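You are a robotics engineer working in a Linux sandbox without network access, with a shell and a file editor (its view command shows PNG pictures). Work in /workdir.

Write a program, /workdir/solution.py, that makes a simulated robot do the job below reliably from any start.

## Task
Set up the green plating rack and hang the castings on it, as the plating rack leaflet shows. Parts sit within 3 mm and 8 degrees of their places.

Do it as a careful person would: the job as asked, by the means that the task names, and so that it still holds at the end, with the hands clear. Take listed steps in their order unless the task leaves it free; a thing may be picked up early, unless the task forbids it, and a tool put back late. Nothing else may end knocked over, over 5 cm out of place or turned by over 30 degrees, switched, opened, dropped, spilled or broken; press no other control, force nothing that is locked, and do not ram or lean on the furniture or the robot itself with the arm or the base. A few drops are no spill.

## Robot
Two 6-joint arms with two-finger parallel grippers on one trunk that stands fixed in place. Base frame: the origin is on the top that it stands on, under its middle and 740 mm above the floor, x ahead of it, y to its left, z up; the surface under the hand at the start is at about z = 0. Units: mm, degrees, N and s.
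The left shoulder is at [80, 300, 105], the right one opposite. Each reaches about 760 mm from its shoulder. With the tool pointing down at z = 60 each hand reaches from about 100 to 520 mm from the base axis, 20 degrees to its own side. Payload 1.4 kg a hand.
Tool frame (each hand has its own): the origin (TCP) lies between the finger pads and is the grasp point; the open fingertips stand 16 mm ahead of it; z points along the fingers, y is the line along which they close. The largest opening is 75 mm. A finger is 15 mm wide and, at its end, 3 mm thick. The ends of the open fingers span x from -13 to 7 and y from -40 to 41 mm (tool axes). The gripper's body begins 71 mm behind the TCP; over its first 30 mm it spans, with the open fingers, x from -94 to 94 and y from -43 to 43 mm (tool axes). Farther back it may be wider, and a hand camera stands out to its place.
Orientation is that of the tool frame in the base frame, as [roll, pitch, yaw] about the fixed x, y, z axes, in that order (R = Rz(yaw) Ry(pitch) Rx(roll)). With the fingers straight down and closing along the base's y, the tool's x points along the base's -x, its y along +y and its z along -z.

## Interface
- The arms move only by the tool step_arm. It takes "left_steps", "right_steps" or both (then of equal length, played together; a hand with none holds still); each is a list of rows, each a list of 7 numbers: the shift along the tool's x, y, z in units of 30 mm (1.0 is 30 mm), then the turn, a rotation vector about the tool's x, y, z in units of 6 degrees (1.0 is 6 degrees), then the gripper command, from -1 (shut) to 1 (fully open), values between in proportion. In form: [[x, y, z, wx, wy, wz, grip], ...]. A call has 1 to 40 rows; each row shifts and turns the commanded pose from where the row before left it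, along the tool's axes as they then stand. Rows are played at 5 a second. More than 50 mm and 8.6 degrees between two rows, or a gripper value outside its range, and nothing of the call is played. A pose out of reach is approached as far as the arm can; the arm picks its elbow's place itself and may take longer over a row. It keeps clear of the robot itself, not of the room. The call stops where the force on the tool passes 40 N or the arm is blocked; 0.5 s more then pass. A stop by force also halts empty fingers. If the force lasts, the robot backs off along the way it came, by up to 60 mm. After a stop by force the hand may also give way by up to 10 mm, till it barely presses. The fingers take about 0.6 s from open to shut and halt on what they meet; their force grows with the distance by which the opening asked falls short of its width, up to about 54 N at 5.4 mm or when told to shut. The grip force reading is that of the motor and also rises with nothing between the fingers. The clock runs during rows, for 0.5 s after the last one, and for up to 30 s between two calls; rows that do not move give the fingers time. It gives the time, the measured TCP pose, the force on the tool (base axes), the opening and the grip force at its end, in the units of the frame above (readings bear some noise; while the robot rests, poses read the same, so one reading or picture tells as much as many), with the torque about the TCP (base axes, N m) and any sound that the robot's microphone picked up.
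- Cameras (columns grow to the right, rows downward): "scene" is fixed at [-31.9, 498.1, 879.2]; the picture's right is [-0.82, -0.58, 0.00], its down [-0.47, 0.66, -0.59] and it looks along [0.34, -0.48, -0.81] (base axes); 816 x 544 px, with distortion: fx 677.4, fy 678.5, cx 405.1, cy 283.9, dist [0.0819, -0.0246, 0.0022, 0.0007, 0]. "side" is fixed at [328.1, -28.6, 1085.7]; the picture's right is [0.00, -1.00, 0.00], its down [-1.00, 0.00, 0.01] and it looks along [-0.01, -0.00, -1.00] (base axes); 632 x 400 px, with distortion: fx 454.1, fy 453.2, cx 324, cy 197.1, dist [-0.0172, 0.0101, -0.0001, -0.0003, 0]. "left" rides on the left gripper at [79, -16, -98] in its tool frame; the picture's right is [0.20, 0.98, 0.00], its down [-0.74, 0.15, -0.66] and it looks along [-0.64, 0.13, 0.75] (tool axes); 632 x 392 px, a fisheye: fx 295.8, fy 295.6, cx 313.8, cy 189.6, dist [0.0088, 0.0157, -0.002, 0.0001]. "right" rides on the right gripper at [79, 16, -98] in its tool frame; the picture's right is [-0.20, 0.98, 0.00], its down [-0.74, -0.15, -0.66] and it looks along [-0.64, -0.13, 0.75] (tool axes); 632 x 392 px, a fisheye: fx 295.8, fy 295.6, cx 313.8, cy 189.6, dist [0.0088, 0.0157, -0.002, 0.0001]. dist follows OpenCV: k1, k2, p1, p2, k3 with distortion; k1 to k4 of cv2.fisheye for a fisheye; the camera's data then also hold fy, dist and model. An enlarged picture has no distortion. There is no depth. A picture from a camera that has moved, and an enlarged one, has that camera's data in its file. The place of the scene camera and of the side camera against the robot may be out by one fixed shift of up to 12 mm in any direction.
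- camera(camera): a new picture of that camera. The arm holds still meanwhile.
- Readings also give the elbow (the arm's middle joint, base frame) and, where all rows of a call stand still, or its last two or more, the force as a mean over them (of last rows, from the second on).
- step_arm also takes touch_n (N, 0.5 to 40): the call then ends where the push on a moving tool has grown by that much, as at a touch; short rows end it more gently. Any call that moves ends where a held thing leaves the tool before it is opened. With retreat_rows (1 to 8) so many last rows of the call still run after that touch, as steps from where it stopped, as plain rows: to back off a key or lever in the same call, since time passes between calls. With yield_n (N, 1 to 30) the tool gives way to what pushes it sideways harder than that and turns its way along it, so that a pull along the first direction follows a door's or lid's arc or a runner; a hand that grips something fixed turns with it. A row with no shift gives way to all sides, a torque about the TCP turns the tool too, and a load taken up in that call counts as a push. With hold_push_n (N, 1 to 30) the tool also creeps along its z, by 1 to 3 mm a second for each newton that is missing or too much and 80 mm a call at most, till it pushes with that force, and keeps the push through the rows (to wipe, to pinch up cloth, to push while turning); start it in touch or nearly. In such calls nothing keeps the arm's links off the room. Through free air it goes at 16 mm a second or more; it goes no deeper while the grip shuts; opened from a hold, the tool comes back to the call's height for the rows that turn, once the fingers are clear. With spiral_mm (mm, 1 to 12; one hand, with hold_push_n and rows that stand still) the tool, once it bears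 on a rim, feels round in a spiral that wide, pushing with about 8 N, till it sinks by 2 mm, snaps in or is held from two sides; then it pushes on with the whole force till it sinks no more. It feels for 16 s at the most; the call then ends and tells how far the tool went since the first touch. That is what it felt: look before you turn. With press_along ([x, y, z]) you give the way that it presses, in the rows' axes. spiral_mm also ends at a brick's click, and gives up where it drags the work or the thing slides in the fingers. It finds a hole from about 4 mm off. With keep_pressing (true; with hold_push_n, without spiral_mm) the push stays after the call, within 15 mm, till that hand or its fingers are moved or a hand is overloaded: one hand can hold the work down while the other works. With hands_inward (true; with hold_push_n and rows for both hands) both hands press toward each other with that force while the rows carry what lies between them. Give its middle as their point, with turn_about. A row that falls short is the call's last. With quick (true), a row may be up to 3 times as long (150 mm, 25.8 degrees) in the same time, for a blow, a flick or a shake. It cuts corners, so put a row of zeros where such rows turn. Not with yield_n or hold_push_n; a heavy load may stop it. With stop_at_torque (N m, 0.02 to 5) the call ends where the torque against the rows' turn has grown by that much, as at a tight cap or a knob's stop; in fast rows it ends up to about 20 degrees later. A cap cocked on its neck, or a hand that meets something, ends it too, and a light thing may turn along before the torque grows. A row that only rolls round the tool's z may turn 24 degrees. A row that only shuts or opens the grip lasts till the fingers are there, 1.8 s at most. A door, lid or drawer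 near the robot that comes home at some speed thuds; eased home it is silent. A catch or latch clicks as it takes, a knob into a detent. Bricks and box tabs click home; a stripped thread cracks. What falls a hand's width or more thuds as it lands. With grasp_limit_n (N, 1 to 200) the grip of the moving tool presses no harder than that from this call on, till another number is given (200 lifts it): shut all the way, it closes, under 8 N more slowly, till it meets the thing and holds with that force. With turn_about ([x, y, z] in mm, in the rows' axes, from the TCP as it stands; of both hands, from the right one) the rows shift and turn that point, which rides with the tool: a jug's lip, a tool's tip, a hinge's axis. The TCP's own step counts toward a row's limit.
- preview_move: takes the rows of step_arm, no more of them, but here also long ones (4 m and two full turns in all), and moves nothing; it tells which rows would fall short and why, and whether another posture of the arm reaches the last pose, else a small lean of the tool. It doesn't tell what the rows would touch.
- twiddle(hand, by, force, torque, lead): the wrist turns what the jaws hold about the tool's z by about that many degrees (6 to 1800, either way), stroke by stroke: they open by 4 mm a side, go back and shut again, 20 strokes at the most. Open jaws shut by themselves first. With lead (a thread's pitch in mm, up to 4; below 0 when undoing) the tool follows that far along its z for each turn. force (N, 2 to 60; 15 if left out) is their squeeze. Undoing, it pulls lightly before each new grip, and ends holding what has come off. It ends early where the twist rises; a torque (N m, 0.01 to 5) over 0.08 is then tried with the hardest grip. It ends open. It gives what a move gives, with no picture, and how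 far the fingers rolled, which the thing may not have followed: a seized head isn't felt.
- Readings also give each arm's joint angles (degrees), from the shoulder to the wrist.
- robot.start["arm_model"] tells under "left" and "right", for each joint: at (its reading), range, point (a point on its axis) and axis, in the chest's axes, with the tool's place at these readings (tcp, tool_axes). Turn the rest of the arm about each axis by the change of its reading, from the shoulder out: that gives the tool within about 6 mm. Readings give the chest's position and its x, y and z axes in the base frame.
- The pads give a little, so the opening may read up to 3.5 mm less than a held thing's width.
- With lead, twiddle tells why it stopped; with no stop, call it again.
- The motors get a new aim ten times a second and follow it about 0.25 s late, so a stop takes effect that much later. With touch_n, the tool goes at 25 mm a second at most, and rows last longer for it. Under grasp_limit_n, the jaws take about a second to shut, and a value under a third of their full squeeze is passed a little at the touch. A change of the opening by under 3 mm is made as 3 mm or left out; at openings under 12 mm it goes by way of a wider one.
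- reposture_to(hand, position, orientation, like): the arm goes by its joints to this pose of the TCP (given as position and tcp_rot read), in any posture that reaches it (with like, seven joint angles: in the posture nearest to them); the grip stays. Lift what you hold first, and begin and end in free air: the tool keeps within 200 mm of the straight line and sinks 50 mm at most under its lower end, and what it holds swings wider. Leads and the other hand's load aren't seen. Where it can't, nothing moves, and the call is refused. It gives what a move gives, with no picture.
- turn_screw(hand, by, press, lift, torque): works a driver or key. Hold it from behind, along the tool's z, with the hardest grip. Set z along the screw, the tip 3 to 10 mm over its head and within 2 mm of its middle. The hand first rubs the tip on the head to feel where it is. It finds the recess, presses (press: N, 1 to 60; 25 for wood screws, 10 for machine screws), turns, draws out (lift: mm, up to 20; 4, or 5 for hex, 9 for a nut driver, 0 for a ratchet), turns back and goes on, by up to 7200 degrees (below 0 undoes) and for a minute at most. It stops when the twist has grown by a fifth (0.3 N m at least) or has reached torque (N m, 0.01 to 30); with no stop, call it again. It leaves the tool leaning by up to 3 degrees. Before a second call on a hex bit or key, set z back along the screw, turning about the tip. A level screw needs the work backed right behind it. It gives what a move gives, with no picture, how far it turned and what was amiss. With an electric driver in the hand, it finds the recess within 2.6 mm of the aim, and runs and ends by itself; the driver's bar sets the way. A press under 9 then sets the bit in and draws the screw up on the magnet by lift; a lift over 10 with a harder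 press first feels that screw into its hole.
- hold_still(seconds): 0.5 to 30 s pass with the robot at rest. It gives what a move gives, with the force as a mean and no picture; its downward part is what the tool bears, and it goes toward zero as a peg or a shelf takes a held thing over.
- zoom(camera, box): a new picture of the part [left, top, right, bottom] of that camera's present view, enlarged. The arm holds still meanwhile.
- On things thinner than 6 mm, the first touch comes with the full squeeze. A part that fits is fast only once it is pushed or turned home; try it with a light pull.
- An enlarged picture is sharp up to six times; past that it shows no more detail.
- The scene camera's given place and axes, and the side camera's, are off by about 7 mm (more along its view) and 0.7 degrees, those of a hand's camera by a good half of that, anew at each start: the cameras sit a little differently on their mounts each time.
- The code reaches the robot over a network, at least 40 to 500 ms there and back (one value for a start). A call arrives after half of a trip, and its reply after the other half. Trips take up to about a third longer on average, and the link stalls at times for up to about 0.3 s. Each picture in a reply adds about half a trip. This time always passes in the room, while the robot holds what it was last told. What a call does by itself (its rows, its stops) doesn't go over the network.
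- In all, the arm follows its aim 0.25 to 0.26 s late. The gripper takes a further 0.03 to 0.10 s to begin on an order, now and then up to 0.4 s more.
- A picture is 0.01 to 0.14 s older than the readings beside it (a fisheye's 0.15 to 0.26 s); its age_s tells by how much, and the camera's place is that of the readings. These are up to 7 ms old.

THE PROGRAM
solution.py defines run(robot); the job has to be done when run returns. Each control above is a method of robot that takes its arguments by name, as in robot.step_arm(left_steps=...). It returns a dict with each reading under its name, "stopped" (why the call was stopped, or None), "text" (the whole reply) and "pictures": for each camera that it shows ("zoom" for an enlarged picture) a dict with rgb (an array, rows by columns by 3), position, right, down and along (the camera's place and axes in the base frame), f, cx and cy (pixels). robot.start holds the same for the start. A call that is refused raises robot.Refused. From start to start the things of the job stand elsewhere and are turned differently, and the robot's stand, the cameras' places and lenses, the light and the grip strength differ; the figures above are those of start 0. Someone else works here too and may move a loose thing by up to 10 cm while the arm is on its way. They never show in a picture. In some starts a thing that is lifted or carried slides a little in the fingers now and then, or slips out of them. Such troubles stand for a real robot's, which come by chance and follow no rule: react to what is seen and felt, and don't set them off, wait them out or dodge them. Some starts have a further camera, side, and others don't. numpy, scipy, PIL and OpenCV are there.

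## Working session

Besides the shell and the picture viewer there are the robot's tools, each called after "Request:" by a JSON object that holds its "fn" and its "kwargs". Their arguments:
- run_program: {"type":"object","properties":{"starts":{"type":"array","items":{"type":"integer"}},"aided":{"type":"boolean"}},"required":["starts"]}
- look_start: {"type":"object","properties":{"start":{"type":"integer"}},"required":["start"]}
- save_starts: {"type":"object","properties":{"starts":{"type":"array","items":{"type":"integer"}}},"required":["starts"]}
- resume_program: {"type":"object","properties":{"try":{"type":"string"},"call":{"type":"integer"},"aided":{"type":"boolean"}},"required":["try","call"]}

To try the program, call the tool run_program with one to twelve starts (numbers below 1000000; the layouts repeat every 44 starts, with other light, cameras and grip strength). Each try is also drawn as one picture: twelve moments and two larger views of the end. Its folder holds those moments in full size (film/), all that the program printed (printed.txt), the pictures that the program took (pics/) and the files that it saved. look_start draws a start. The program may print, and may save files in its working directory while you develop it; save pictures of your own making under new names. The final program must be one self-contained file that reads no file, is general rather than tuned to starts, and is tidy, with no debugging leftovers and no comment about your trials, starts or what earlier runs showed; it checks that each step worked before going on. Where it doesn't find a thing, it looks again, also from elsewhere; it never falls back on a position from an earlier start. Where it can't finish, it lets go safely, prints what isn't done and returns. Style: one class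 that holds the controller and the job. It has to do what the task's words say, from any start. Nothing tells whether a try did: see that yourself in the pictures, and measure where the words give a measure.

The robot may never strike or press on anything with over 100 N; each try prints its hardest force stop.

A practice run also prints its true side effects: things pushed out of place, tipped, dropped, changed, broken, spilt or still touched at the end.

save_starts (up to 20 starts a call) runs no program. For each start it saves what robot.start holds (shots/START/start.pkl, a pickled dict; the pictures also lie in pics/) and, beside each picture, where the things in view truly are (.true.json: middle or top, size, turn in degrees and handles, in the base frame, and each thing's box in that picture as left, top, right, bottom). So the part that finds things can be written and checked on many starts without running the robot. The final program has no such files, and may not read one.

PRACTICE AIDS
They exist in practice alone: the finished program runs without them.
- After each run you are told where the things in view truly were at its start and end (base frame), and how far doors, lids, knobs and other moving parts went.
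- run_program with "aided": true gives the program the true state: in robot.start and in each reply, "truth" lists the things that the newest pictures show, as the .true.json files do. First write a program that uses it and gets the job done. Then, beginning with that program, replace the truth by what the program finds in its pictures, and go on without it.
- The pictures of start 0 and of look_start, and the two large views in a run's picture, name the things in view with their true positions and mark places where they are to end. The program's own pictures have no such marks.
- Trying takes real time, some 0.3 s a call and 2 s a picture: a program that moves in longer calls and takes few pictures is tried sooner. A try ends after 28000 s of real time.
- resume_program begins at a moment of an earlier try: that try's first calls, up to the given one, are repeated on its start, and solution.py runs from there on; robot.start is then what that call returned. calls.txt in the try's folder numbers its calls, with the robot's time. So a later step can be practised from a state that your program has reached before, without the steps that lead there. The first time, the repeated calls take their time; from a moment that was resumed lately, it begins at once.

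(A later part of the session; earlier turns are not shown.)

```bash
cd /workdir && cat src/p2.py; cat mk.sh; cat t.py; cat src/over.txt; cat src/dbg.txt
```

```text
# ---------------------------------------------------------------- fitting shapes to pictures
# A view is a picture without distortion: rgb, f, centre, the camera's pose, and a mask of what the robot hides.

EDGE_STRENGTH = {'green': .03, 'copper': .035, 'gold': .035, 'silver': .018, 'pale': .02, 'dark': .03}


def pixels(view, local):
    return local[..., :2] / np.maximum(local[..., 2:], 1) * view.f + view.centre


def project(view, points):
    return pixels(view, apply(inv(view.pose), points))


def ground(view, pixel, height):
    """Where the ray through a pixel is at that height."""
    ray = view.pose[:3, :3] @ np.r_[pixel - view.centre, view.f]
    return view.pose[:3, 3] + ray * (height - view.pose[2, 3]) / min(ray[2], -1e-3)


def sample(image, at, outside=0):
    return cv2.remap(image, at.astype(np.float32), None, cv2.INTER_LINEAR, borderValue=outside)


def clipped(hull, level):
    """The part of a hull in which `level`, given at its corners, is positive."""
    keep = level > 0
    if keep.all() or not keep.any():
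        return hull[keep]
    shares = level[keep] / (level[keep] - level[~keep, None])
    return np.unique(np.vstack([hull[keep], *(hull[keep] + (hull[~keep, None] - hull[keep]) * shares[..., None])]), axis=0)


def paint(view, hulls, pose=np.eye(4), mask=None, before=None):
    """Marks the pixels that these hulls cover, optionally only with what is nearer than the point `before`."""
    mask = np.zeros(view.rgb.shape[:2], np.uint8) if mask is None else mask
    limit = np.array([0, 0, 1e5]) if before is None else apply(inv(view.pose), before)
    for hull in apply(inv(view.pose) @ pose, hulls):
        hull = clipped(hull, hull[:, 2] - 15)
        hull = clipped(hull, (limit - hull) @ limit)
        if len(hull):
            cv2.fillConvexPoly(mask, cv2.convexHull((8 * pixels(view, hull)).round().astype(np.int32)), 1, cv2.LINE_8, 3)
    return mask


def grown(mask, by):
    return cv2.dilate(mask, np.ones((2 * int(by) + 1,) * 2, np.uint8))


def tint(view, colour):
    """A picture that is the brighter the more a pixel has of this colour."""
    if colour not in view.cache:
        red, green, blue = cv2.split(cv2.GaussianBlur(view.rgb.astype(np.float32), (0, 0), .9))
        if colour == 'green':
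            value = (green - np.maximum(red, blue)) / (green + 30)
        elif colour in ('copper', 'gold'):
            value = (red - blue) / (red + blue + 25)
        elif colour == 'silver':
            value = np.log(red + green + blue + 90) + 2 * (blue - red) / (red + blue + 100)
        else:
            value = np.log(red + green + blue + 90) * (-1 if colour == 'dark' else 1)
        view.cache[colour] = value
    return view.cache[colour]


def edge_response(view, colour, at, normals):
    """How well the picture shows, at each pixel in `at`, an edge of that colour with that row's normal (1: just)."""
    if ('slope', colour) not in view.cache:
        value = tint(view, colour) / (-8 * EDGE_STRENGTH[colour])
        view.cache['slope', colour] = np.dstack([cv2.Sobel(value, -1, 1, 0), cv2.Sobel(value, -1, 0, 1)])
    slope = sample(view.cache['slope', colour], at)
    nx, ny = normals.astype(np.float32).T[:, :, None]
    across, along = slope[..., 0] * nx + slope[..., 1] * ny, slope[..., 1] * nx - slope[..., 0] * ny
    return (abs(across) if colour == 'silver' else across) - .8 * abs(along)


def outline(view, shape, pose, hidden):
    """The visible points of a shape's outline: in its own frame, as pixels, with their outward normals."""
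    to_camera = inv(view.pose) @ pose
    edges = shape.edges
    normals = unit(np.cross(edges[:, 3:6], edges[:, :3] - inv(to_camera)[:3, 3]))
    edges, normals = np.vstack([edges, edges]), np.vstack([normals, -normals])
    keep = ((normals * edges[:, 6:9]).sum(1) >= 0) & ((normals * edges[:, 9:12]).sum(1) >= 0)
    points = (edges[:, :3] + normals * edges[:, 12:])[keep]
    normals = unit(normals[keep] @ to_camera[:2, :3].T)
    local = apply(to_camera, points)
    at = pixels(view, local)
    keep = np.nonzero((local[:, 2] > 20) & (at > 5).all(1) & (at < np.subtract(hidden.shape[::-1], 6)).all(1))[0]
    covered = paint(view, shape.hulls, pose, hidden.copy())
    for step in (1.7, 3.5):
        probe = (at[keep] + step * normals[keep]).round().astype(int)
        keep = keep[covered[probe[:, 1], probe[:, 0]] == 0]
    return points[keep], at[keep], normals[keep]


def sensitivity(view, pose, points, normals):
    """How far each point's pixel moves along its normal for a small motion of the shape."""
    to_camera = inv(view.pose) @ pose
    local = apply(to_camera, points)
    rows = np.c_[normals, -(normals * local[:, :2]).sum(1) / local[:, 2]] * view.f / local[:, 2:] @ to_camera[:3, :3]
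    return np.c_[rows, np.radians(np.cross(points, rows))]


def slide(view, shape, pose, cov, hidden):
    """Moves a pose, within what its covariance allows, by the shift in the picture that suits its outline best."""
    points, at, normals = outline(view, shape, pose, hidden)
    if len(points) < 12:
        return 0., pose
    moves = sensitivity(view, pose, np.tile(points.mean(0), (2, 1)), np.eye(2))
    blur = moves @ cov @ moves.T + np.eye(2)
    reach = np.minimum(np.ceil(1.5 * np.sqrt(np.diag(blur))), 45)
    shifts = 2 * np.mgrid[-reach[0]:reach[0] + 1, -reach[1]:reach[1] + 1].transpose(1, 2, 0)
    some = slice(None, None, 1 + len(at) // 160)
    response = edge_response(view, shape.colour, at[some, None] + shifts.reshape(-1, 2), normals[some])
    score = cv2.GaussianBlur(np.clip(response, 0, 1.5).mean(0).reshape(shifts.shape[:2]), (0, 0), .8)
    score = score * np.exp(-.03 * (shifts @ inv(blur) * shifts).sum(-1))
    return score.max(), pose @ frame(*cov @ moves.T @ inv(blur) @ shifts.reshape(-1, 2)[score.argmax()])


def nearest_edges(view, colour, at, normals, reach):
    """For each outline pixel, how far along its normal the likeliest edge lies, and whether there is one."""
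    steps = np.arange(-reach - 1., reach + 2)
    response = edge_response(view, colour, at[:, None] + steps[:, None] * normals[:, None], normals)
    before, here, after = response[:, :-2], response[:, 1:-1], response[:, 2:]
    merit = ((here >= before) & (here > after) & (here > 1)) * np.sqrt(abs(here)) * np.exp(-(steps[1:-1] / reach) ** 2)
    best = np.arange(len(at)), merit.argmax(1)
    bend = np.minimum(before[best] - 2 * here[best] + after[best], -1e-6)
    return steps[1:-1][best[1]] + np.clip((before[best] - after[best]) / (2 * bend), -.5, .5), merit[best] > 0


def fit(view, shape, guess, cov, hidden, reaches=(12, 9, 7, 5, 4, 3), start=None):
    """Fits a shape's pose to a view.  The score is the share of its visible outline that lies on an edge."""
    pose = slide(view, shape, guess, cov, hidden)[1] if start is None else start
    prior = information = inv(cov)
    for reach in reaches:
        points, at, normals = outline(view, shape, pose, hidden)
        count = len(points)
        if count < 12:
            return Bag(pose=guess, cov=cov, score=0., count=count)
        offsets, found = nearest_edges(view, shape.colour, at, normals, reach)
        points, normals, targets = points[found], normals[found], (at + offsets[:, None] * normals)[found]
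        for _ in range(3):
            misses = ((targets - project(view, apply(pose, points))) * normals).sum(1)
            weights = (3 / reach) ** 2 / (1 + (4 * misses / reach) ** 2) / 2
            rows = sensitivity(view, pose, points, normals)
            information = rows.T @ (rows * weights[:, None]) + prior
            pull = rows.T @ (weights * misses) - prior @ twist(inv(guess) @ pose)
            pose = pose @ frame(*np.linalg.solve(information, pull))
    return Bag(pose=pose, cov=inv(information), score=(abs(misses) < 1.5).sum() / count, count=count)


def best_fit(view, shape, guesses, sigmas, hidden):
    """The best fit from several guesses, each uncertain by `sigmas` in upright axes."""
    starts = []
    for guess in guesses:
        cov = spread(sigmas, inv(guess) @ frame(*guess[:3, 3]))
        starts.append((*slide(view, shape, guess, cov, hidden), guess, cov))
    starts.sort(key=lambda start: -start[0])
    fits = [fit(view, shape, guess, cov, hidden, start=pose) for _, pose, guess, cov in starts[:4]]
    return max(fits, key=lambda found: found.score * found.count / (found.count + 30))


def support(view, shape, pose, hidden):
    """How strongly the picture shows a shape's outline just where it is."""
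    _, at, normals = outline(view, shape, pose, hidden)
    if len(at) < 8:
        return 0.
    near = at[:, None] + np.arange(-1.5, 1.6)[:, None] * normals[:, None]
    return np.clip(edge_response(view, shape.colour, near, normals).max(1), 0, 2).mean()


def rack_guesses(view):
    """Level poses at which the rack's frame covers the most green."""
    blur = 4 * view.f / max(250, norm(view.pose[:3, 3] - [350, 0, 100]))
    green = cv2.resize((tint(view, 'green') > .12).astype(np.uint8), None, fx=.5, fy=.5)
    green = cv2.morphologyEx(green, cv2.MORPH_TOPHAT, np.ones((2 * int(2.5 * blur) + 1,) * 2, np.uint8))
    nearness = np.pad(np.exp(-np.square(cv2.distanceTransform(1 - green, cv2.DIST_L2, 3) / blur)), 1)
    places = np.mgrid[150:600:9., -500:500:9., 0:1].reshape(3, -1).T
    to_camera, guesses = inv(view.pose), []
    for yaw in range(0, 360, 6):
        points = apply(to_camera @ frame(rz=yaw), SHAPES['frame'].balls[::7, :3])
        at = pixels(view, points + (places @ to_camera[:3, :3].T)[:, None]) / 2 + 1.5
        at = np.clip(at, 0, np.subtract(nearness.shape[::-1], 1)).astype(int)
        score = nearness[at[..., 1], at[..., 0]].mean(1)
        guesses.append((score.max(), frame(*places[score.argmax()], rz=yaw)))
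    return [pose for _, pose in sorted(guesses, key=lambda guess: -guess[0])[:4]]


def table_and_clutter(view):
    """The pixels that show the bare table, something light or coloured on it, and plain surfaces of another colour."""
    smooth = cv2.GaussianBlur(np.dstack([tint(view, 'pale'), 4 * tint(view, 'copper'), tint(view, 'green')]), (0, 0), 1.)
    slope = np.sqrt((cv2.Sobel(smooth, -1, 1, 0) ** 2 + cv2.Sobel(smooth, -1, 0, 1) ** 2).sum(-1)) / 8
    near = (paint(view, [CORNERS * [180, 380, 0] + [270, 0, 0]]) > 0) & (view.hidden == 0)
    calm = (slope < max(.011, 1.8 * np.median(slope[near]))) & (view.hidden == 0)
    off = smooth - np.median(smooth[near & calm], 0)
    light, colour = off[..., 0], norm(off[..., 1:], axis=-1)
    labels, count = ndimage.label(ndimage.binary_opening(calm & (colour < .13) & (abs(light) < .42), np.ones((5, 5))))
    typical = np.bincount(labels[(light > -.15) & (colour < .06)], minlength=count + 1)
    table = (typical > 80) & (typical > .25 * np.bincount(labels.ravel()))
    bare = ndimage.binary_dilation(table[labels] & (labels > 0), iterations=2)
    return bare, ~bare & ((light > -.1) | (colour > .1) & (light > -.35)), calm & (colour > .1)


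def blobs(view, mask, height):
    """The patches of a mask as they would lie at that height: middle, heading, length, width and mean colour."""
    count, labels, stats, _ = cv2.connectedComponentsWithStats(
        cv2.morphologyEx(mask.astype(np.uint8), cv2.MORPH_CLOSE, np.ones((3, 3), np.uint8)))
    for label in range(1, count):
        if stats[label, cv2.CC_STAT_AREA] < 20:
            continue
        rows, columns = np.nonzero(labels == label)
        rays = np.c_[np.c_[columns, rows] - view.centre, np.full(len(rows), view.f)] @ view.pose[:3, :3].T
        if (unit(rays)[:, 2] > -.3).any():
            continue
        spots = view.pose[:2, 3] + rays[:, :2] * (height - view.pose[2, 3]) / rays[:, 2:]
        middle, sides, angle = cv2.minAreaRect(spots.astype(np.float32))
        yield Bag(middle=np.r_[middle, height], heading=angle + 90 * (sides[1] > sides[0]), length=max(sides),
                  width=min(sides), rgb=view.rgb[rows, columns].mean(0))

#!/bin/bash
# mk.sh [test file] : dev build;  mk.sh final : clean build
cd /workdir
if [ "$1" = final ]; then cat src/p*.py > solution.py; else cat src/p*.py src/over.txt src/dbg.txt ${1:-t.py} > solution.py; fi
python3 -m py_compile solution.py && wc -l solution.py
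NOSIDE=False;MAXBAD=6;ATTEMPTS=3
def main(j):
    j.run()
def over(v,items,size=420,crop=True,hidden=None,txt=''):
    hd=v.hidden if hidden is None else hidden
    U=[outline(v,s,T,hd)[1] for s,T in items];h,w=v.rgb.shape[:2];lo=np.zeros(2);n=max(h,w)
    if crop and items:
        a=np.clip(project(v,apply(items[0][1],items[0][0].hulls.reshape(-1,3))),0,[w,h]);n=min(n,np.ptp(a,axis=0).max()*1.35+16);lo=(a.min(0)+a.max(0)-n)/2
    z=size/n;g=(255*(v.rgb[...,::-1]/255.)**.7).astype(np.uint8);g[...,0][hd>0]=g[...,0][hd>0]*.7+60
    im=cv2.warpAffine(g,np.array([[z,0,-z*lo[0]],[0,z,-z*lo[1]]]),(size,size if crop and items else int(h*z)),flags=cv2.INTER_CUBIC)
    for u in U:
        for x in u: cv2.circle(im,tuple(((x-lo)*z*8).round().astype(int)),6,(255,0,255),-1,16,3)
    cv2.putText(im,txt,(2,12),0,.42,(0,255,255));return im
def tile(ims,n):
    h=max(i.shape[0] for i in ims);w=max(i.shape[1] for i in ims);M=np.zeros((h*((len(ims)+n-1)//n),w*n,3),np.uint8)
    for k,i in enumerate(ims): M[k//n*h:k//n*h+i.shape[0],k%n*w:k%n*w+i.shape[1]]=i
    return M

# ---- development logging
import pickle,time,sys,traceback,os
np.set_printoptions(suppress=True,linewidth=200,precision=2)
LOG=open('log.txt','w');T0=time.time();D=Bag(tm={},rack=None,n=0,calls=0,t=0,fits=[],obs=[],mv=[])
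_print=print
def L(*a): _print(f'[{D.calls} {D.t:.0f}s/{time.time()-T0:.0f}]',*a,file=LOG,flush=True)
def print(*a): L('PRINT',*a)
class Spy:
    def __init__(s,r): s.r=r;s.start=r.start;s.Refused=r.Refused
    def __getattr__(s,n):
        def f(**k):
            t0=time.time();r=getattr(s.r,n)(**k);D.tm[n]=D.tm.get(n,0)+np.array([1,time.time()-t0]);D.calls+=1;D.t=r.get('t',D.t)
            for t in r.get('truth') or []:
                if 'frame' in t['name'] and D.rack and t!=D.rack: L('!! RACK MOVED',t['centre'],t['yaw'],t['tilt'])
            if r.get('truth'): D.tc=D.calls;D.truth=r['truth'];D.rack=next((t for t in D.truth if 'frame' in t['name']),D.rack)
            if n!='zoom':
                D.last=r;ex=[l for l in r['text'].split('\n') if not l.startswith(('left_','right_','t:','chest','left joints','right joints','every row','stops so far'))]
                if ex: L('  text',n,ex)
            return r
        return f
_fit,_best=fit,best_fit
def rec(view,shape,r,hidden,guess,cov):
    who=sys._getframe(2).f_code.co_name;k=next((k for k,s in SHAPES.items() if s is shape),shape.colour);n=len(D.fits)
    L(f'  fit#{n} {who} {k} v{view.id}{view.name} sc {r.score:.2f} n{r.count}',twist(inv(guess)@r.pose) if cov is not None else np.r_[r.pose[:3,3],heading(r.pose)].round(1))
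    D.fits.append(dict(v=view.id,kind=k,who=who,pose=r.pose,guess=guess,cov=cov,cam=view.pose.copy(),score=r.score,count=r.count,hidden=cv2.imencode('.png',hidden)[1],
        im=cv2.imencode('.jpg',over(view,[(shape,r.pose)],400,hidden=hidden,txt=f'#{n} {who} {k} {r.score:.2f}'))[1]))
def fit(view,shape,guess,cov,hidden,*a,**k):
    r=_fit(view,shape,guess,cov,hidden,*a,**k)
    if 'start' not in k: rec(view,shape,r,hidden,guess,cov)
    return r
def best_fit(view,shape,guesses,sig,hidden):
    r=_best(view,shape,guesses,sig,hidden);rec(view,shape,r,hidden,guesses,None);return r
def truly(seat):
    if not D.rack or seat.kind=='hook': return ''
    S=frame(*D.rack['centre'][:2],rz=D.rack['yaw']+90)@seat.pose@frame(-11*(seat.kind=='bar'))
    c=[np.r_[apply(inv(S),t['centre']),(t['yaw']-D.rack['yaw']+90)%180-90,t.get('tilt',0)] for t in D.truth if t['name'].endswith(seat.kind)]
    return 'TRUE '+str(min(c,key=lambda e:norm(e[:3])).round(1)) if c else ''
class Dbg(PlatingRackJob):
    def take_view(s,*a):
        v=super().take_view(*a);v.id=D.n;D.n+=1
        D.obs.append(dict(name=v.name,jpg=cv2.imencode('.jpg',v.rgb,[1,93,cv2.IMWRITE_JPEG_SAMPLING_FACTOR,cv2.IMWRITE_JPEG_SAMPLING_FACTOR_444])[1],f=v.f,centre=v.centre,pose=v.pose,hidden=cv2.imencode('.png',v.hidden)[1],call=D.calls));return v
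    def sight_rack(s,arm,*a):
        v=super().sight_rack(arm,*a);D.mv.append(('rack',arm.name,arm.q,arm.aim,arm.play,inv(s.rack.pose)@v.pose,arm.mount));L('  rack',s.errors[-3:],'trim',twist(arm.trim));return v
    def drive(s,arm,path,pace=30.,free=True):
        q0,a0=arm.q,arm.aim;super().drive(arm,path,pace,free);D.mv.append(('drive',arm.name,q0,a0,np.array(path),arm.aim,arm.q,pace,free))
    def settle(s,arm,target,about,tol,*a,**k):
        e=lambda:twist(inv(about)@s.tool_pose(arm)@inv(target)@about);e0=e();c=D.calls;super().settle(arm,target,about,tol,*a,**k);L('  settle',D.calls-c,e0.round(1),'->',e().round(1),'F',D.last[arm.name+'_force'])
    def plan(s,seat):
        p=super().plan(seat)
        if p: L('  ->',p.arm.name,p.thing.pose[:3,3].round(),'grasp',twist(p.grasp.pose).round(),'via',p.via is not None and (p.via[:3,3].round(),round(heading(p.via))),round(p.cost,1))
        return p
    def inspect(s,arm,seat):
        super().inspect(arm,seat);L('  MISS',seat.kind,(inv(seat.pose)@seat.thing.on_rack)[:3,3].round(1),np.round(s.seat_miss(seat),1),'yaw %.0f'%((heading(seat.thing.on_rack)+90)%180-90),truly(seat))
    def set_grip(s,arm,o): super().set_grip(arm,o);L('  grip',o,arm.opening,truly(D.seat) if o and s.busy and D.near else '')
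    def held_miss(s,arm,p): m=super().held_miss(arm,p);L('  held_miss',m.round(1),'F',D.last[arm.name+'_force'],truly(D.seat));D.near=1;return m
    def sight_at_rack(s,arm,t):
        r=super().sight_at_rack(arm,t)
        if arm.held: L('  seen',r,(inv(D.seat.pose)@inv(s.rack.pose)@t.pose)[:3,3].round(1),truly(D.seat))
        return r
    def sight_part(s,arm,t,*a):
        r=super().sight_part(arm,t,*a);c=[x['centre']+[x['yaw'],x.get('tilt',0)] for x in getattr(D,'truth',[]) if x['name'].endswith(t.kind)]
        if c: L('  is',min(c,key=lambda x:norm(x[:3]-t.pose[:3,3])))
        return r
    def work_on(s,seat):
        D.seat=seat;D.near=0;super().work_on(seat)
    def recover(s):
        D.bad=getattr(D,'bad',0)+1
        if D.bad>MAXBAD or sum(len(a.bumps) for a in s.arms)>2: raise KeyError('enough')
        super().recover()
    def dump(s):
        st={k:v for k,v in vars(s).items() if k not in('robot','lenses')}
        for v in s.overviews: v.cache={}
        pickle.dump(dict(fits=D.fits,obs=D.obs,mv=D.mv,st=st,truth=getattr(D,'truth',None)),open('dbg.pkl','wb'))
def traced(name):
    f=getattr(Dbg,name)
    def g(s,*a,**k):
        L(name,*[getattr(x,'name',None) or getattr(x,'kind','') for x in a if isinstance(x,Bag)])
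        try: return f(s,*a,**k)
        except Setback as e: L('!!',name,e);raise
    setattr(Dbg,name,g)
for n in('find_rack','calibrate_arm','survey','travel','pick','seat_part','set_down','recover','plan','inspect','turn_hook','take_out'):
    if hasattr(Dbg,n): traced(n)
def run(robot):
    if NOSIDE: robot.start['pictures'].pop('side',None)
    j=Dbg(Spy(robot))
    try: main(j)
    except Exception: L(traceback.format_exc());_print(traceback.format_exc()[-90:])
    finally: L('TIME',D.tm);j.dump();sys.stdout.write(' '.join(f'{s.kind[0]}{"%.1f/%.0f"%j.seat_miss(s) if s.thing else "-"}' for s in j.seats))
Run 021: bar sight fails only because side face is grey + 1.5px too strict at 5px/mm. dbg.pkl must stay <40MB (restarts).
```

```bash
cd /workdir && cat src/p0.py src/p1.py; cat v.py lg.sh sm.sh w.sh ed.py; ls; ls runs 2>/dev/null | tail -12
```

```text
"""Sets up the plating rack: three bars, twelve castings and two hooks.

Every thing is found by fitting the outline of its shape to enlarged pictures.  The rack's frame doubles as the
gauge by which the arms and the cameras are calibrated.  Lengths are in mm, angles in degrees, poses are 4 x 4.
"""
import functools
import itertools
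from types import SimpleNamespace as Bag

import cv2
import numpy as np
from numpy.linalg import inv, norm
from scipy import ndimage
from scipy.sparse.csgraph import dijkstra
from scipy.spatial import ConvexHull
from scipy.spatial.distance import cdist
from scipy.spatial.transform import Rotation

# ---------------------------------------------------------------- poses and kinematics

UP = np.array([0., 0., 1.])
JOINTS = [((60, 300, 104.9), 2), ((20, 0, 0), 1), ((0, 0, 264), 1), ((-60, 0, 245), 1), ((0, 0, 74), 0),
          ((0, 0, 0), 2)]  # each joint's offset from the one before, and its axis
TCP = np.array([44, 0, 166.27])
LOWEST = np.array([-148., -88, 25, -88, -84, -118])
HIGHEST = np.array([148., 118, 175, 88, 84, 118])


def unit(v):
    v = np.asarray(v, float)
    return v / (norm(v, axis=-1, keepdims=True) + 1e-12)


def frame(x=0., y=0., z=0., rx=0., ry=0., rz=0.):
    """The pose with this position and rotation vector."""
    pose = np.eye(4)
    pose[:3, :3] = cv2.Rodrigues(np.radians([rx, ry, rz]))[0]
    pose[:3, 3] = x, y, z
    return pose


def twist(pose):
    """The six numbers from which frame() makes this pose."""
    return np.r_[pose[:3, 3], np.degrees(cv2.Rodrigues(pose[:3, :3].copy())[0].ravel())]


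def apply(pose, points):
    return np.asarray(points, float) @ pose[:3, :3].T + pose[:3, 3]


def heading(pose):
    return np.degrees(np.arctan2(pose[1, 0], pose[0, 0]))


def carrier(about):
    """Takes a small motion from the frame `about` into the frame in which that is given."""
    carry = np.kron(np.eye(2), about[:3, :3])
    carry[:3, 3:] = np.radians(np.cross(about[:3, 3], about[:3, :3].T).T)
    return carry


def spread(sigmas, about=np.eye(4)):
    """The covariance of a small motion whose six parts are independent in the frame `about`."""
    return carrier(about) @ np.diag(np.square(sigmas)) @ carrier(about).T


def chain(side, q):
    """The frames of the six joints and of the tool."""
    pose, frames = np.eye(4), []
    for (offset, axis), angle in zip(JOINTS, np.radians(q)):
        step, a, b = np.eye(4), (axis + 1) % 3, (axis + 2) % 3
        step[a, a] = step[b, b] = np.cos(angle)
        step[b, a], step[a, b] = np.sin(angle), -np.sin(angle)
        step[:3, 3] = offset[0], side * offset[1], offset[2]
        pose = pose @ step
        frames.append(pose)
    tool = pose.copy()
    tool[:3, 3] = apply(pose, TCP)
    return np.array(frames + [tool])


def joint_axes(frames):
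    return np.array([pose[:3, axis] for pose, (_, axis) in zip(frames, JOINTS)])


def jacobian(frames, point):
    """Shift of `point` and turn of the tool, in base axes, for a degree of each joint."""
    axes = joint_axes(frames)
    return np.vstack([np.radians(np.cross(axes, point - frames[:6, :3, 3])).T, axes.T])


def gravity(frames):
    """The rough torque (N m) that the arm's own weight puts on each joint."""
    at = frames[:6, :3, 3]
    masses = np.array([0, 1.4, 1., .8, 0, .8])
    centres = np.vstack([(at[:5] + at[1:]) / 2, apply(frames[5], [3, 0, 70])])
    levers = np.einsum('jk,jkc->jc', np.triu(np.tile(masses, (6, 1))), centres[None] - at[:, None])
    return 9.81e-3 * (np.cross(UP, levers) * joint_axes(frames)).sum(1)


def angles_for(side, pose):
    """The joint angles for one tool pose or a stack of them; NaN where it is out of reach."""
    axes = pose[..., :3, :3]
    wrist = pose[..., :3, 3] - axes @ TCP - np.multiply(JOINTS[0][0], [1, side, 1])
    swing = np.arctan2(wrist[..., 1], wrist[..., 0])
    cos, sin = np.cos(swing)[..., None], np.sin(swing)[..., None]
    out, across = cos * axes[..., 0, :] + sin * axes[..., 1, :], cos * axes[..., 1, :] - sin * axes[..., 0, :]
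    pitch = np.arctan2(out[..., 2], axes[..., 2, 2]) % (2 * np.pi)
    reach = np.hypot(wrist[..., 0], wrist[..., 1]) - 20 - 74 * np.sin(pitch)
    height = wrist[..., 2] - 74 * np.cos(pitch)
    upper, fore = 264, np.hypot(60, 245)
    bend = (reach ** 2 + height ** 2 - upper ** 2 - fore ** 2) / (2 * upper * fore)
    bend = np.arccos(np.where(abs(bend) <= 1, bend, np.nan))
    shoulder = np.arctan2(reach, height) - np.arctan2(fore * np.sin(bend), upper + fore * np.cos(bend))
    elbow = bend + np.arctan2(60, 245)
    return np.degrees(np.stack([swing, shoulder, elbow, pitch - shoulder - elbow,
                                -np.arcsin(np.clip(across[..., 2], -1, 1)),
                                np.arctan2(across[..., 0], across[..., 1])], -1))


def leeway(q):
    """How many degrees are left to the nearest joint limit."""
    return np.nan_to_num(np.minimum(q - LOWEST, HIGHEST - q), nan=-99.).min(-1)


# ---------------------------------------------------------------- shapes
# A shape has edges (rows of point, tangent, two limits for the outward normal, radius), convex hulls that
# paint it into a picture, and rounded boxes (pose, half sizes and radius) for keeping clear of it.

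CORNERS = np.array(list(itertools.product((-1., 1.), repeat=3)))


def edge_rows(points, tangent, limit_a=0., limit_b=0., radius=0.):
    rows = np.zeros((len(points), 13))
    rows[:, :3], rows[:, 3:6], rows[:, 6:9], rows[:, 9:12], rows[:, 12] = points, tangent, limit_a, limit_b, radius
    return rows


def dotted(a, b, spacing):
    count = max(1, round(norm(b - a) / spacing))
    return a + (b - a) * ((np.arange(count) + .5) / count)[:, None]


def convex(points, spacing=3., radius=0.):
    points = np.array(points, float)
    hull, edges = ConvexHull(points), []
    for i, neighbours in enumerate(hull.neighbors):
        for j in neighbours[neighbours > i]:
            m, n = hull.equations[[i, j], :3]
            if m @ n < .9999:
                a, b = points[np.intersect1d(hull.simplices[i], hull.simplices[j])]
                edges.append(edge_rows(dotted(a, b, spacing), unit(b - a), m - n * (m @ n), n - m * (m @ n), radius))
    return Bag(edges=np.vstack(edges), hulls=[points], boxes=[])


def brick(corner_a, corner_b, spacing=3., radius=.5):
    middle, half = np.add(corner_a, corner_b) / 2, abs(np.subtract(corner_a, corner_b)) / 2 - radius
    return Bag(edges=convex(middle + CORNERS * half, spacing, radius).edges,
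               hulls=[middle + CORNERS * (half + .7 * radius)], boxes=[(frame(*middle), [*half, radius])])


def rod(a, b, radius, spacing=4., ends=False):
    a, b = np.array(a, float), np.array(b, float)
    pose, along = frame(*(a + b) / 2), unit(b - a)
    first = unit(np.cross(along, np.eye(3)[np.argmin(abs(along))]))
    pose[:3, :3] = np.array([first, np.cross(along, first), along]).T
    angles = np.arange(16)[:, None] * np.pi / 8
    spokes = np.cos(angles) * pose[:3, 0] + np.sin(angles) * pose[:3, 1]
    edges = [edge_rows(dotted(a, b, spacing), along, radius=radius)]
    if ends:
        edges += [edge_rows(end + radius * spokes, np.cross(along, spokes), way, spokes)
                  for end, way in ((a, -along), (b, along))]
    size = [radius / 4, radius / 4, max(0, norm(b - a) / 2 - .75 * radius), .75 * radius]
    return Bag(edges=np.vstack(edges), hulls=[np.vstack([a + radius * spokes, b + radius * spokes])],
               boxes=[(pose, size if ends else [0, 0, norm(b - a) / 2, radius])])


def union(pieces, colour):
    boxes = [box for piece in pieces for box in piece.boxes]
    hulls = np.array([np.resize(hull, (32, 3)) for piece in pieces for hull in piece.hulls])
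    low, high = hulls.min((0, 1)), hulls.max((0, 1))
    edges = np.vstack([piece.edges for piece in pieces])
    sparse = np.unique((edges[:, :3] / 6).round(), axis=0, return_index=True)[1]
    return Bag(edges=edges, hulls=hulls, colour=colour, middle=(low + high) / 2, half=(high - low) / 2,
               box_poses=np.array([inv(pose) for pose, _ in boxes]), box_sizes=np.array([size for _, size in boxes]),
               balls=edges[sparse][:, [0, 1, 2, 12]])


# The rack's frame has its origin under the middle of its plate, x to the back and y to the left.
POCKETS = [(-59.9, 77.06), (-14.9, 127.06), (30.1, 177.06)]  # x and top, from the low bar to the top bar
POCKET_DEPTH = 15.
POST_X, POST_Y, POST_TOP = 64., 108., 215.
PRONGS = (-78., -26., 26., 78.)
RADIUS = {'ring': 11.7, 'medium hoop': 15., 'large hoop': 18.}
WALL = 2.25


def rack_shape():
    pieces = [rod([63.9, -POST_Y, 190.3], [63.9, POST_Y, 190.3], 3.7)]
    rail_tops = [(x + 5.8, top - 19) for x, top in POCKETS[1:]] + [(67.2, 187.3)]
    for side in (-1, 1):
        y = side * POST_Y
        pieces += [rod([POST_X, y, 12], [POST_X, y, 193], 3.77), rod([-69.2, y, 12], [-58.4, y, 58], 3.77),
                   rod([POST_X, y, 193.3], [POST_X, y, POST_TOP], 6.76, 2, ends=True)]
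        for (x, top), (rail_x, rail_z) in zip(POCKETS, rail_tops):
            pieces += [brick([x - 7.46, side * 100.1, top - 22.7], [x + 7.46, side * 119.8, top]),
                       rod([x + 6.3, y, top - 19], [rail_x, y, rail_z], 3.77)]
        for x in (-70, POST_X):
            pieces[0].boxes += brick([x - 8, y - 8, 0], [x + 8, y + 8, 10]).boxes
    pieces[0].boxes += brick([-85, -125, -9], [85, 125, 4]).boxes
    return union(pieces, 'green')


def bar_shape(colour):
    """Origin in its middle, y along it, prongs toward -x; with the edges of its green body or of its bare prongs."""
    body = [brick([-3, -115.5, -9], [3, 115.5, 9], 2, .9)]
    prongs = [brick([-25, y - 2.5, -9], [end, y + 2.5, top], 1.5, .2)
              for y in PRONGS for end, top in ((-3, -7), (-23.4, -3.5))]
    for piece in prongs if colour == 'green' else body:
        piece.edges = piece.edges[:0]
    shape = union(body + prongs, colour)
    shape.balls = np.vstack([shape.balls, [[x, y, -6.5, 2.5] for x in (-22.5, -13) for y in PRONGS]])
    return shape


def casting_shape(radius, colour):
    """Origin in the middle, axis along x."""
    rim = 0. if colour == 'silver' else .15  # the very rim of a coloured metal shines grey
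    section = [(way * x, 1.006 * (radius - depth)) for way in (-1, 1)
               for x, depth in ((2.6, WALL), (3.45, 1.5), (2.9, .4 + rim), (1.3, rim))]
    angles = np.linspace(0, 2 * np.pi, 25)
    pieces = [convex([[x, r * np.cos(a), r * np.sin(a)] for x, r in section for a in pair], 1.6)
              for pair in zip(angles, angles[1:])]
    pieces[0].boxes = [(frame(rx=angle), [2.5, radius - 1, .4 * radius - 1, 1]) for angle in (0, 45, 90, 135)]
    return union(pieces, colour)


def hook_shape():
    """Origin in the middle of the collar, stem toward -z, curl toward +x."""
    curl = [[13 - 13 * np.cos(a), 0, 26 + 13 * np.sin(a)] for a in np.linspace(0, np.pi, 9)]
    wire = [[0, 0, 6.9]] + curl
    pieces = [brick([-5.9, -5.9, -6.9], [5.9, 5.9, 6.9], 1.5), rod([0, 0, -23.8], [0, 0, -6.9], 2.9, 1.5, ends=True),
              rod(curl[-1], [26, 0, 16], 2.75, 1.5, ends=True)]
    return union(pieces + [rod(a, b, 2.75, 1.5) for a, b in zip(wire, wire[1:])], 'copper')


SHAPES = {'frame': rack_shape(), 'bar': bar_shape('green'), 'prongs': bar_shape('silver'), 'hook': hook_shape(),
          'ring': casting_shape(RADIUS['ring'], 'copper'),
          'medium hoop': casting_shape(RADIUS['medium hoop'], 'gold'),
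          'large hoop': casting_shape(RADIUS['large hoop'], 'silver'),
          'tray': union([brick([-80, -76, 0], [80, 76, 12])], 'pale')}

# A finger's cross-sections in the tool frame, less their rounding: z, from x, to x, inner and outer face.
FINGER = np.array([[15.3, -2.9, 5.8, .76, 2.3], [6, -11.8, 6.3, .65, 3.8], [-8, -22.6, 6.2, .8, 6],
                   [-22, -34.8, 7, 1.6, 10.1], [-36, -50.2, 6.8, 3.2, 16.4], [-52, -94, 7.3, 3.2, 26],
                   [-66, -94, 7.3, 3.2, 27]])
FINGER_ROUNDING = .7


@functools.lru_cache
def hand_shape(opening):
    """The hand as its own camera sees it, with the edges of the fingers' ends."""
    pieces = [convex([[x, way * (opening / 2 + y), cut[0]] for cut in pair for x in cut[1:3] for y in cut[3:]],
                     1.5, FINGER_ROUNDING) for way in (-1, 1) for pair in zip(FINGER, FINGER[1:])]
    shape = union(pieces + [brick([-94, -66, -88], [9, 66, -58])], 'dark')
    shape.edges = shape.edges[shape.edges[:, 2] > -33]
    return shape


@functools.lru_cache
def hand_balls(side, opening):
    """Balls (x, y, z, radius) that cover the hand, with a margin that grows away from the fingertips."""
    balls = []
    for z in (15.3, 11.5, 7, 1, -6, -15, -25, -36, -44, -52, -64):
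        low, high, inner, outer = (np.interp(-z, -FINGER[:, 0], FINGER[:, k]) for k in range(1, 5))
        margin = FINGER_ROUNDING + .08 * (16 - z)
        balls += [[x, way * (opening / 2 + y), z, margin] for way in (-1, 1) for y in (inner, outer)
                  for x in np.linspace(low, high, 2 + int((high - low) / (7 + 2 * margin)))]
    balls += [[x, y, -74, 20] for x in np.linspace(-83, -4, 5) for y in np.linspace(-32, 32, 4)]
    balls += [[-44, 0, z, 42] for z in (-105, -135, -166)] + [[-82, 0, -97, 27]]
    balls += [[-15 + 103 * k, -18 * side * k, -120 + 12 * k, 16] for k in np.linspace(0, .8, 6)]
    return np.array(balls + [[88, -18 * side, -108, 24]])


def link_balls(frames):
    """Balls that cover an arm from its foot to its wrist."""
    at = frames[:, :3, 3]
    spine = [at[0] * [1, 1, .4], at[1], at[2], apply(frames[2], [-60, 0, 50]), at[3], at[4]]
    return np.array([[*(a + (b - a) * k), 50] for a, b in zip(spine, spine[1:])
                     for k in np.linspace(0, 1, 2 + int(norm(b - a) / 45))])


def box_distance(points, half):
    outside = abs(points) - half
    return norm(np.maximum(outside, 0), axis=-1) + np.minimum(outside.max(-1), 0)


def gap_to(shape, pose, balls, enough):
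    """The least distance from the balls to a shape, or `enough` where it is more."""
    points = (balls[:, :3] - pose[:3, 3]) @ pose[:3, :3]
    near = box_distance(points - shape.middle, shape.half) - balls[:, 3] < enough + shape.half.max() / 5
    if not near.any():
        return enough
    local = points[near] @ shape.box_poses[:, :3, :3].transpose(0, 2, 1) + shape.box_poses[:, None, :3, 3]
    sizes = shape.box_sizes[:, None]
    return min(enough, (box_distance(local, sizes[..., :3]) - sizes[..., 3] - balls[near, 3]).min())

"""v.py run fit-numbers... | who=NAME | view=N | map"""
from dv import *
def rundir(r):
    a=str(r).split('.');return glob.glob(f'/workdir/runs/{int(a[0]):03d}_'+('start'+a[1] if a[1:] else '*'))[0]
def load(r): return pickle.load(open(rundir(r)+'/dbg.pkl','rb'))
def getview(D,i):
    o=D['obs'][i];return Bag(name=o['name'],rgb=cv2.imdecode(o['jpg'],1),f=o['f'],centre=o['centre'],pose=o['pose'],cache={},hidden=cv2.imdecode(o['hidden'],0),id=i)
def job(D):
    j=object.__new__(PlatingRackJob);vars(j).update(D['st']);return j
def mapim(j,z=2):
    d=j.clutter_depth;im=np.dstack([(d>0)*np.where(j.clutter_tall,200,110)+30]*3).astype(np.uint8);im=cv2.resize(im,None,fx=z,fy=z,interpolation=0)
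    for t in j.things:
        for H in apply(t.pose,SHAPES[t.kind].hulls): cv2.fillConvexPoly(im,cv2.convexHull(((H[:,:2]-MAP_LOW)[:,::-1]/MAP_CELL*z).astype(np.int32)),{'green':(0,200,0),'pale':(90,60,60),'silver':(255,255,255)}.get(SHAPES[t.kind].colour,(0,140,255)))
    return im[::-1,::-1].copy()
if __name__=='__main__':
    ims=[];S=400;N=4
    for a in sys.argv[1:]:
        if a[0]=='r' and a[1].isdigit(): D=load(a[1:])
        elif a[0]=='s' and a[1:].isdigit(): S=int(a[1:]);N=1600//S
        elif a=='map': m=mapim(job(D));ims.append(cv2.resize(m,None,fx=S/800,fy=S/800,interpolation=cv2.INTER_AREA))
        elif a[0]=='v': ims.append(over(getview(D,int(a[1:])),[],S,txt=a))
        else:
            F=[D['fits'][int(a)]] if a.isdigit() else D['fits'][int(a.split(':')[0]):int(a.split(':')[1])] if ':' in a else [f for f in D['fits'] if a in f['who']+' '+f['kind']]
            ims+=[cv2.resize(cv2.imdecode(f['im'],1),(S,S),interpolation=cv2.INTER_AREA) for f in F]
    show(ims,min(N,len(ims)))
def fullview(r,D,i,pxmm,T=None,cam=None):
    o=D['obs'][i];p=sorted(glob.glob(rundir(r)+'/pics/*zoom*.png'),key=lambda s:int(s.split('/')[-1].split('_')[0]))[i];rgb=cv2.imread(p)[...,::-1];v=getview(D,i);k=rgb.shape[1]/v.rgb.shape[1];J=json.load(open(p[:-4]+'.json'))
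    k=min(1,pxmm*norm(T[:3,3]-cam[:3,3])/J['f']);w=mkview(dict(J,rgb=np.ascontiguousarray(rgb)),cam,k);w.hidden=cv2.resize(v.hidden,w.rgb.shape[1::-1],interpolation=0);w.name=v.name;return w
#!/bin/bash
# compact log of a run
grep -vE "text [a-z_]+ \['stops so far[^']*'\]$" /workdir/runs/$(printf %03d ${1%.*})_start$([[ $1 == *.* ]] && echo ${1#*.} || echo '*')/log.txt | sed -E "s/'stops so far[^']*', //; s/; the commanded pose is now the measured one//; s/ \(the readings are from after the stop\)//; s/hand out of reach, approached as far as the arm can//; s/\[ +/[/g; s/ +\]/]/g; s/ +/ /g; s/([ \[-])0\./\1./g; s/([0-9])\. /\1 /g; s/-?\. /0 /g; s/ [0-9]+s\/[0-9]+\]/]/; s/ v[0-9]+(left|right)//; s/sight_//; s/ sc / /; s/text step_arm/text/"
#!/bin/bash
./lg.sh $1 | grep -E "MISS|PRINT|text|take_out|Error|via \(|MOVED" | sed -E 's/ F \[.*//; s/MISS //; s/PRINT //; s/ hoop//; s/grasp.*via/via/; s/ degrees//; s/the arm would meet//; s/ yaw .*TRUE/ T/' | grep -v "a row fell short" | cut -c1-${2:-110} | awk '{printf "%s ; ",$0}' | cut -c1-${3:-2500}; echo
#!/bin/bash
# w.sh RUN from to [width]
./lg.sh $1 | awk -F'[][]' -v a=$2 -v b=$3 '$2>=a && $2<=b' | grep -v "\] rack \[" | cut -c1-${4:-130}
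import glob
def rep(a,b,n=1):
    hit=[f for f in glob.glob('/workdir/src/*') if a in open(f).read()]
    assert len(hit)==1,(len(hit),a[:70]);s=open(hit[0]).read();assert n==0 or s.count(a)==n,(s.count(a),a[:70]);open(hit[0],'w').write(s.replace(a,b))
def span(a,z,b):
    hit=[f for f in glob.glob('/workdir/src/p*') if a in open(f).read()];assert len(hit)==1,(len(hit),a[:70])
    s=open(hit[0]).read();assert s.count(a)==1,a;i=s.index(a);j=s.index(z,i+1) if z else len(s);open(hit[0],'w').write(s[:i]+b+s[j:])
__pycache__
a1.py
a2.py
a3.py
ba3.py
ba_rack.py
base1.py
dv.py
e1.py
ed.py
lg.sh
m.png
mk.sh
mont.py
old
pics
rack_ba2.pkl
runs
shots
sm.sh
solution.py
src
start0
t.py
t2.py
tr.py
util.py
v.py
vis0.py
w.sh
x.py
x2.py
018_start2
019_start0
019_start2
019_start3
019_start4
020_start0
021_start0
021_start2
021_start3
021_start4
021_start5
021_start7
```

```bash
cd /workdir && ./sm.sh 21.2 110 2500; ./lg.sh 21.2 | grep -nE "pick left ring|PRINT" | head -30
```

```text
[85] bar [.4 0 -.5] [.7 1.3] T [-.1 1 -.1 0 .] ; [111] bar [.4 -.4 -.1] [.6 1.8] T [-.1 1 -.1 0 .] ; [111] -> left [335 276 9.] via (array([305., 275., 9.]), 120) 11.6 ; [154] bar [-.3 -.1 .4] [.5 2.2] T [-.1 1 -.1 0 .] ; [157] the ring is not where it was ; [175] the ring is not where it was ; [213] ring [-.1 1.1 .9] [1.4 3.1] T [2.4 1 .1 -1 10.] ; [220] the fingers missed the ring ; [255] ring [.4 .9 1.] [1.4 2.2] T [2.4 1 .1 2 10.] ; [262] the fingers missed the ring ; [285] the fingers missed the ring ; [308] the fingers missed the ring ; [328] the fingers missed the ring ;  if D.bad>MAXBAD or sum(len(a.bumps) for a in s.arms)>2: raise KeyError('enough') ; KeyError: 'enough' ; 

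241:[154] pick left ring 
246:[157] PRINT the ring is not where it was
276:[171] pick left ring 
282:[175] PRINT the ring is not where it was
351:[213] pick left ring 
361:[220] PRINT the fingers missed the ring
431:[255] pick left ring 
441:[262] PRINT the fingers missed the ring
468:[275] pick left ring 
478:[285] PRINT the fingers missed the ring
505:[298] pick left ring 
515:[308] PRINT the fingers missed the ring
542:[321] pick left ring 
551:[328] PRINT the fingers missed the ring
```

```bash
cd /workdir && ./w.sh 21.2 154 158 140; ./w.sh 21.2 171 176; ./w.sh 21.2 186 198;  ./w.sh 21.2 213 221; ./w.sh 21.2 255 262
```

```text
[154] fit#114 rack green .95 n403 [-.03 .67 -1.37 .08 -.05 -.11]
[154] fit#115 at_rack bar .96 n71 [.07 -.05 -1.13 .15 -.62 -.01]
[154] fit#116 refit prongs .85 n109 [-.58 1.86 .58 .52 .1 .03]
[154] fit#117 refit bar 1.00 n151 [.28 -1.6 -.16 -.22 -1.3 .08]
[154] MISS bar [-.3 -.1 .4] [.5 2.2] yaw -0 TRUE [-.1 1 -.1 0 .]
[154] plan ring
[154] -> left [184 -223 12.] grasp [-7 0 8 0 135 .] via False 4.9
[154] pick left ring 
[154] travel left
[157] fit#118 part ring .24 n144 [186.2 -230.4 21.9 150.]
[157] is [182.0, -226.0, 12.0, 60.0, 0]
[157] !! pick the ring is not where it was
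[157] PRINT the ring is not where it was
[157] recover
[158] survey
[158] travel left
[171] fit#140 identify ring v80scene .45 n104 [187.1 -148.4 11.6 62.2]
[171] fit#141 identify hook v80scene .94 n157 [180.5 -147.5 6.3 64.1]
[171] plan ring
[171] -> left [184 -223 12.] grasp [-7 0 9 0 141 .] via False 5.3
[171] pick left ring 
[171] travel right
[172] travel left
[175] fit#142 part ring .18 n140 [190.8 -234.1 17.3 145.9]
[175] is [182.0, -226.0, 12.0, 60.0, 0]
[175] !! pick the ring is not where it was
[175] PRINT the ring is not where it was
[175] recover
[176] survey
[176] travel left
[186] fit#158 identify ring v88scene .18 n97 [243.4 677.1 11.8 -2.3]
[186] fit#159 identify hook v88scene .18 n157 [240.4 671.5 6.4 167.]
[187] fit#160 identify ring v89scene .97 n88 [400 -319.6 11.8 -3.]
[187] fit#161 identify hook v89scene .32 n69 [402.2 -320.9 6.4 176.]
[188] fit#162 identify ring v90scene .94 n99 [370 -308.4 11.7 .3]
[188] fit#163 identify hook v90scene .25 n76 [371.6 -309.5 6.7 5.3]
[189] fit#164 identify ring v91scene .44 n107 [187.2 -148.4 11.6 62.1]
[189] fit#165 identify hook v91scene .92 n159 [180.5 -147.6 6.2 64.1]
[189] plan ring
[189] -> right [370 -308 12.] grasp [-7 0 8 0 135 .] via False 6.3
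[189] pick right ring 
[189] travel left
[190] travel right
[192] fit#166 part ring .64 n118 [363.1 -314.5 11.7 3.3]
[192] is [369.0, -308.0, 12.0, 91.0, 0]
[194] fit#167 part ring .68 n139 [363.2 -314 10.9 3.1]
[194] is [369.0, -308.0, 12.0, 91.0, 0]
[195] settle 0 [-.3 0 -.2 -.1 -.1 -.1] -> [-.3 0 -.2 -.1 -.1 -.1] F [-.9, 1.4, 2.5]
[196] grip 0 22.5 
[197] seat_part right ring
[197] travel left
[198] travel right
[213] fit#180 rack green .95 n509 [-.07 .47 .19 .15 0 -.13]
[213] fit#181 at_rack ring .87 n166 [.26 .77 .92 .03 3.08 -.03]
[213] MISS ring [-.1 1.1 .9] [1.4 3.1] yaw 0 TRUE [2.4 1 .1 -1 10.]
[213] plan ring
[213] -> left [249 -47 12.] grasp [-7 0 8 0 135 .] via False 4.8
[213] pick left ring 
[213] travel right
[214] travel left
[216] fit#182 part ring .65 n140 [248.1 -50.3 15.2 104.1]
[216] is [244.0, -49.0, 12.0, -162.0, 0]
[218] fit#183 part ring .32 n144 [246.1 -50.5 14.2 104.]
[218] is [244.0, -49.0, 12.0, -162.0, 0]
[219] settle 0 [.5 -.9 -.2 0 -.1 .] -> [.5 -.9 -.2 0 -.1 .] F [-.4, -.7, 1.6]
[220] grip 0 .0 
[220] !! pick the fingers missed the ring
[220] PRINT the fingers missed the ring
[220] recover
[221] grip 37.4 37.1 
[255] fit#221 rack green .97 n514 [-.17 .11 -.36 -.03 .08 -.01]
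[255] fit#222 at_rack ring .91 n163 [-.02 .9 -1.15 .21 -.36 2.01]
[255] MISS ring [.4 .9 1.] [1.4 2.2] yaw 2 TRUE [2.4 1 .1 2 10.]
[255] plan ring
[255] -> left [249 -47 12.] grasp [-7 0 9 0 141 .] via False 5.5
[255] pick left ring 
[255] travel right
[256] travel left
[258] fit#223 part ring .71 n136 [248 -50.1 16.1 104.3]
[258] is [244.0, -49.0, 12.0, -162.0, 0]
[260] fit#224 part ring .53 n146 [245.9 -50.1 15.1 104.1]
[260] is [244.0, -49.0, 12.0, -162.0, 0]
[261] settle 0 [-.9 -.6 .3 -.1 0 .1] -> [-.9 -.6 .3 -.1 0 .1] F [-.4, -1.0, 2.5]
[262] grip 0 .0 
[262] !! pick the fingers missed the ring
[262] PRINT the fingers missed the ring
[262] recover
```

```bash
cd /workdir && python3 v.py r21.2 s320 118 142 166 167 182 183 223 224 181 222
```

```text
(no output)
```

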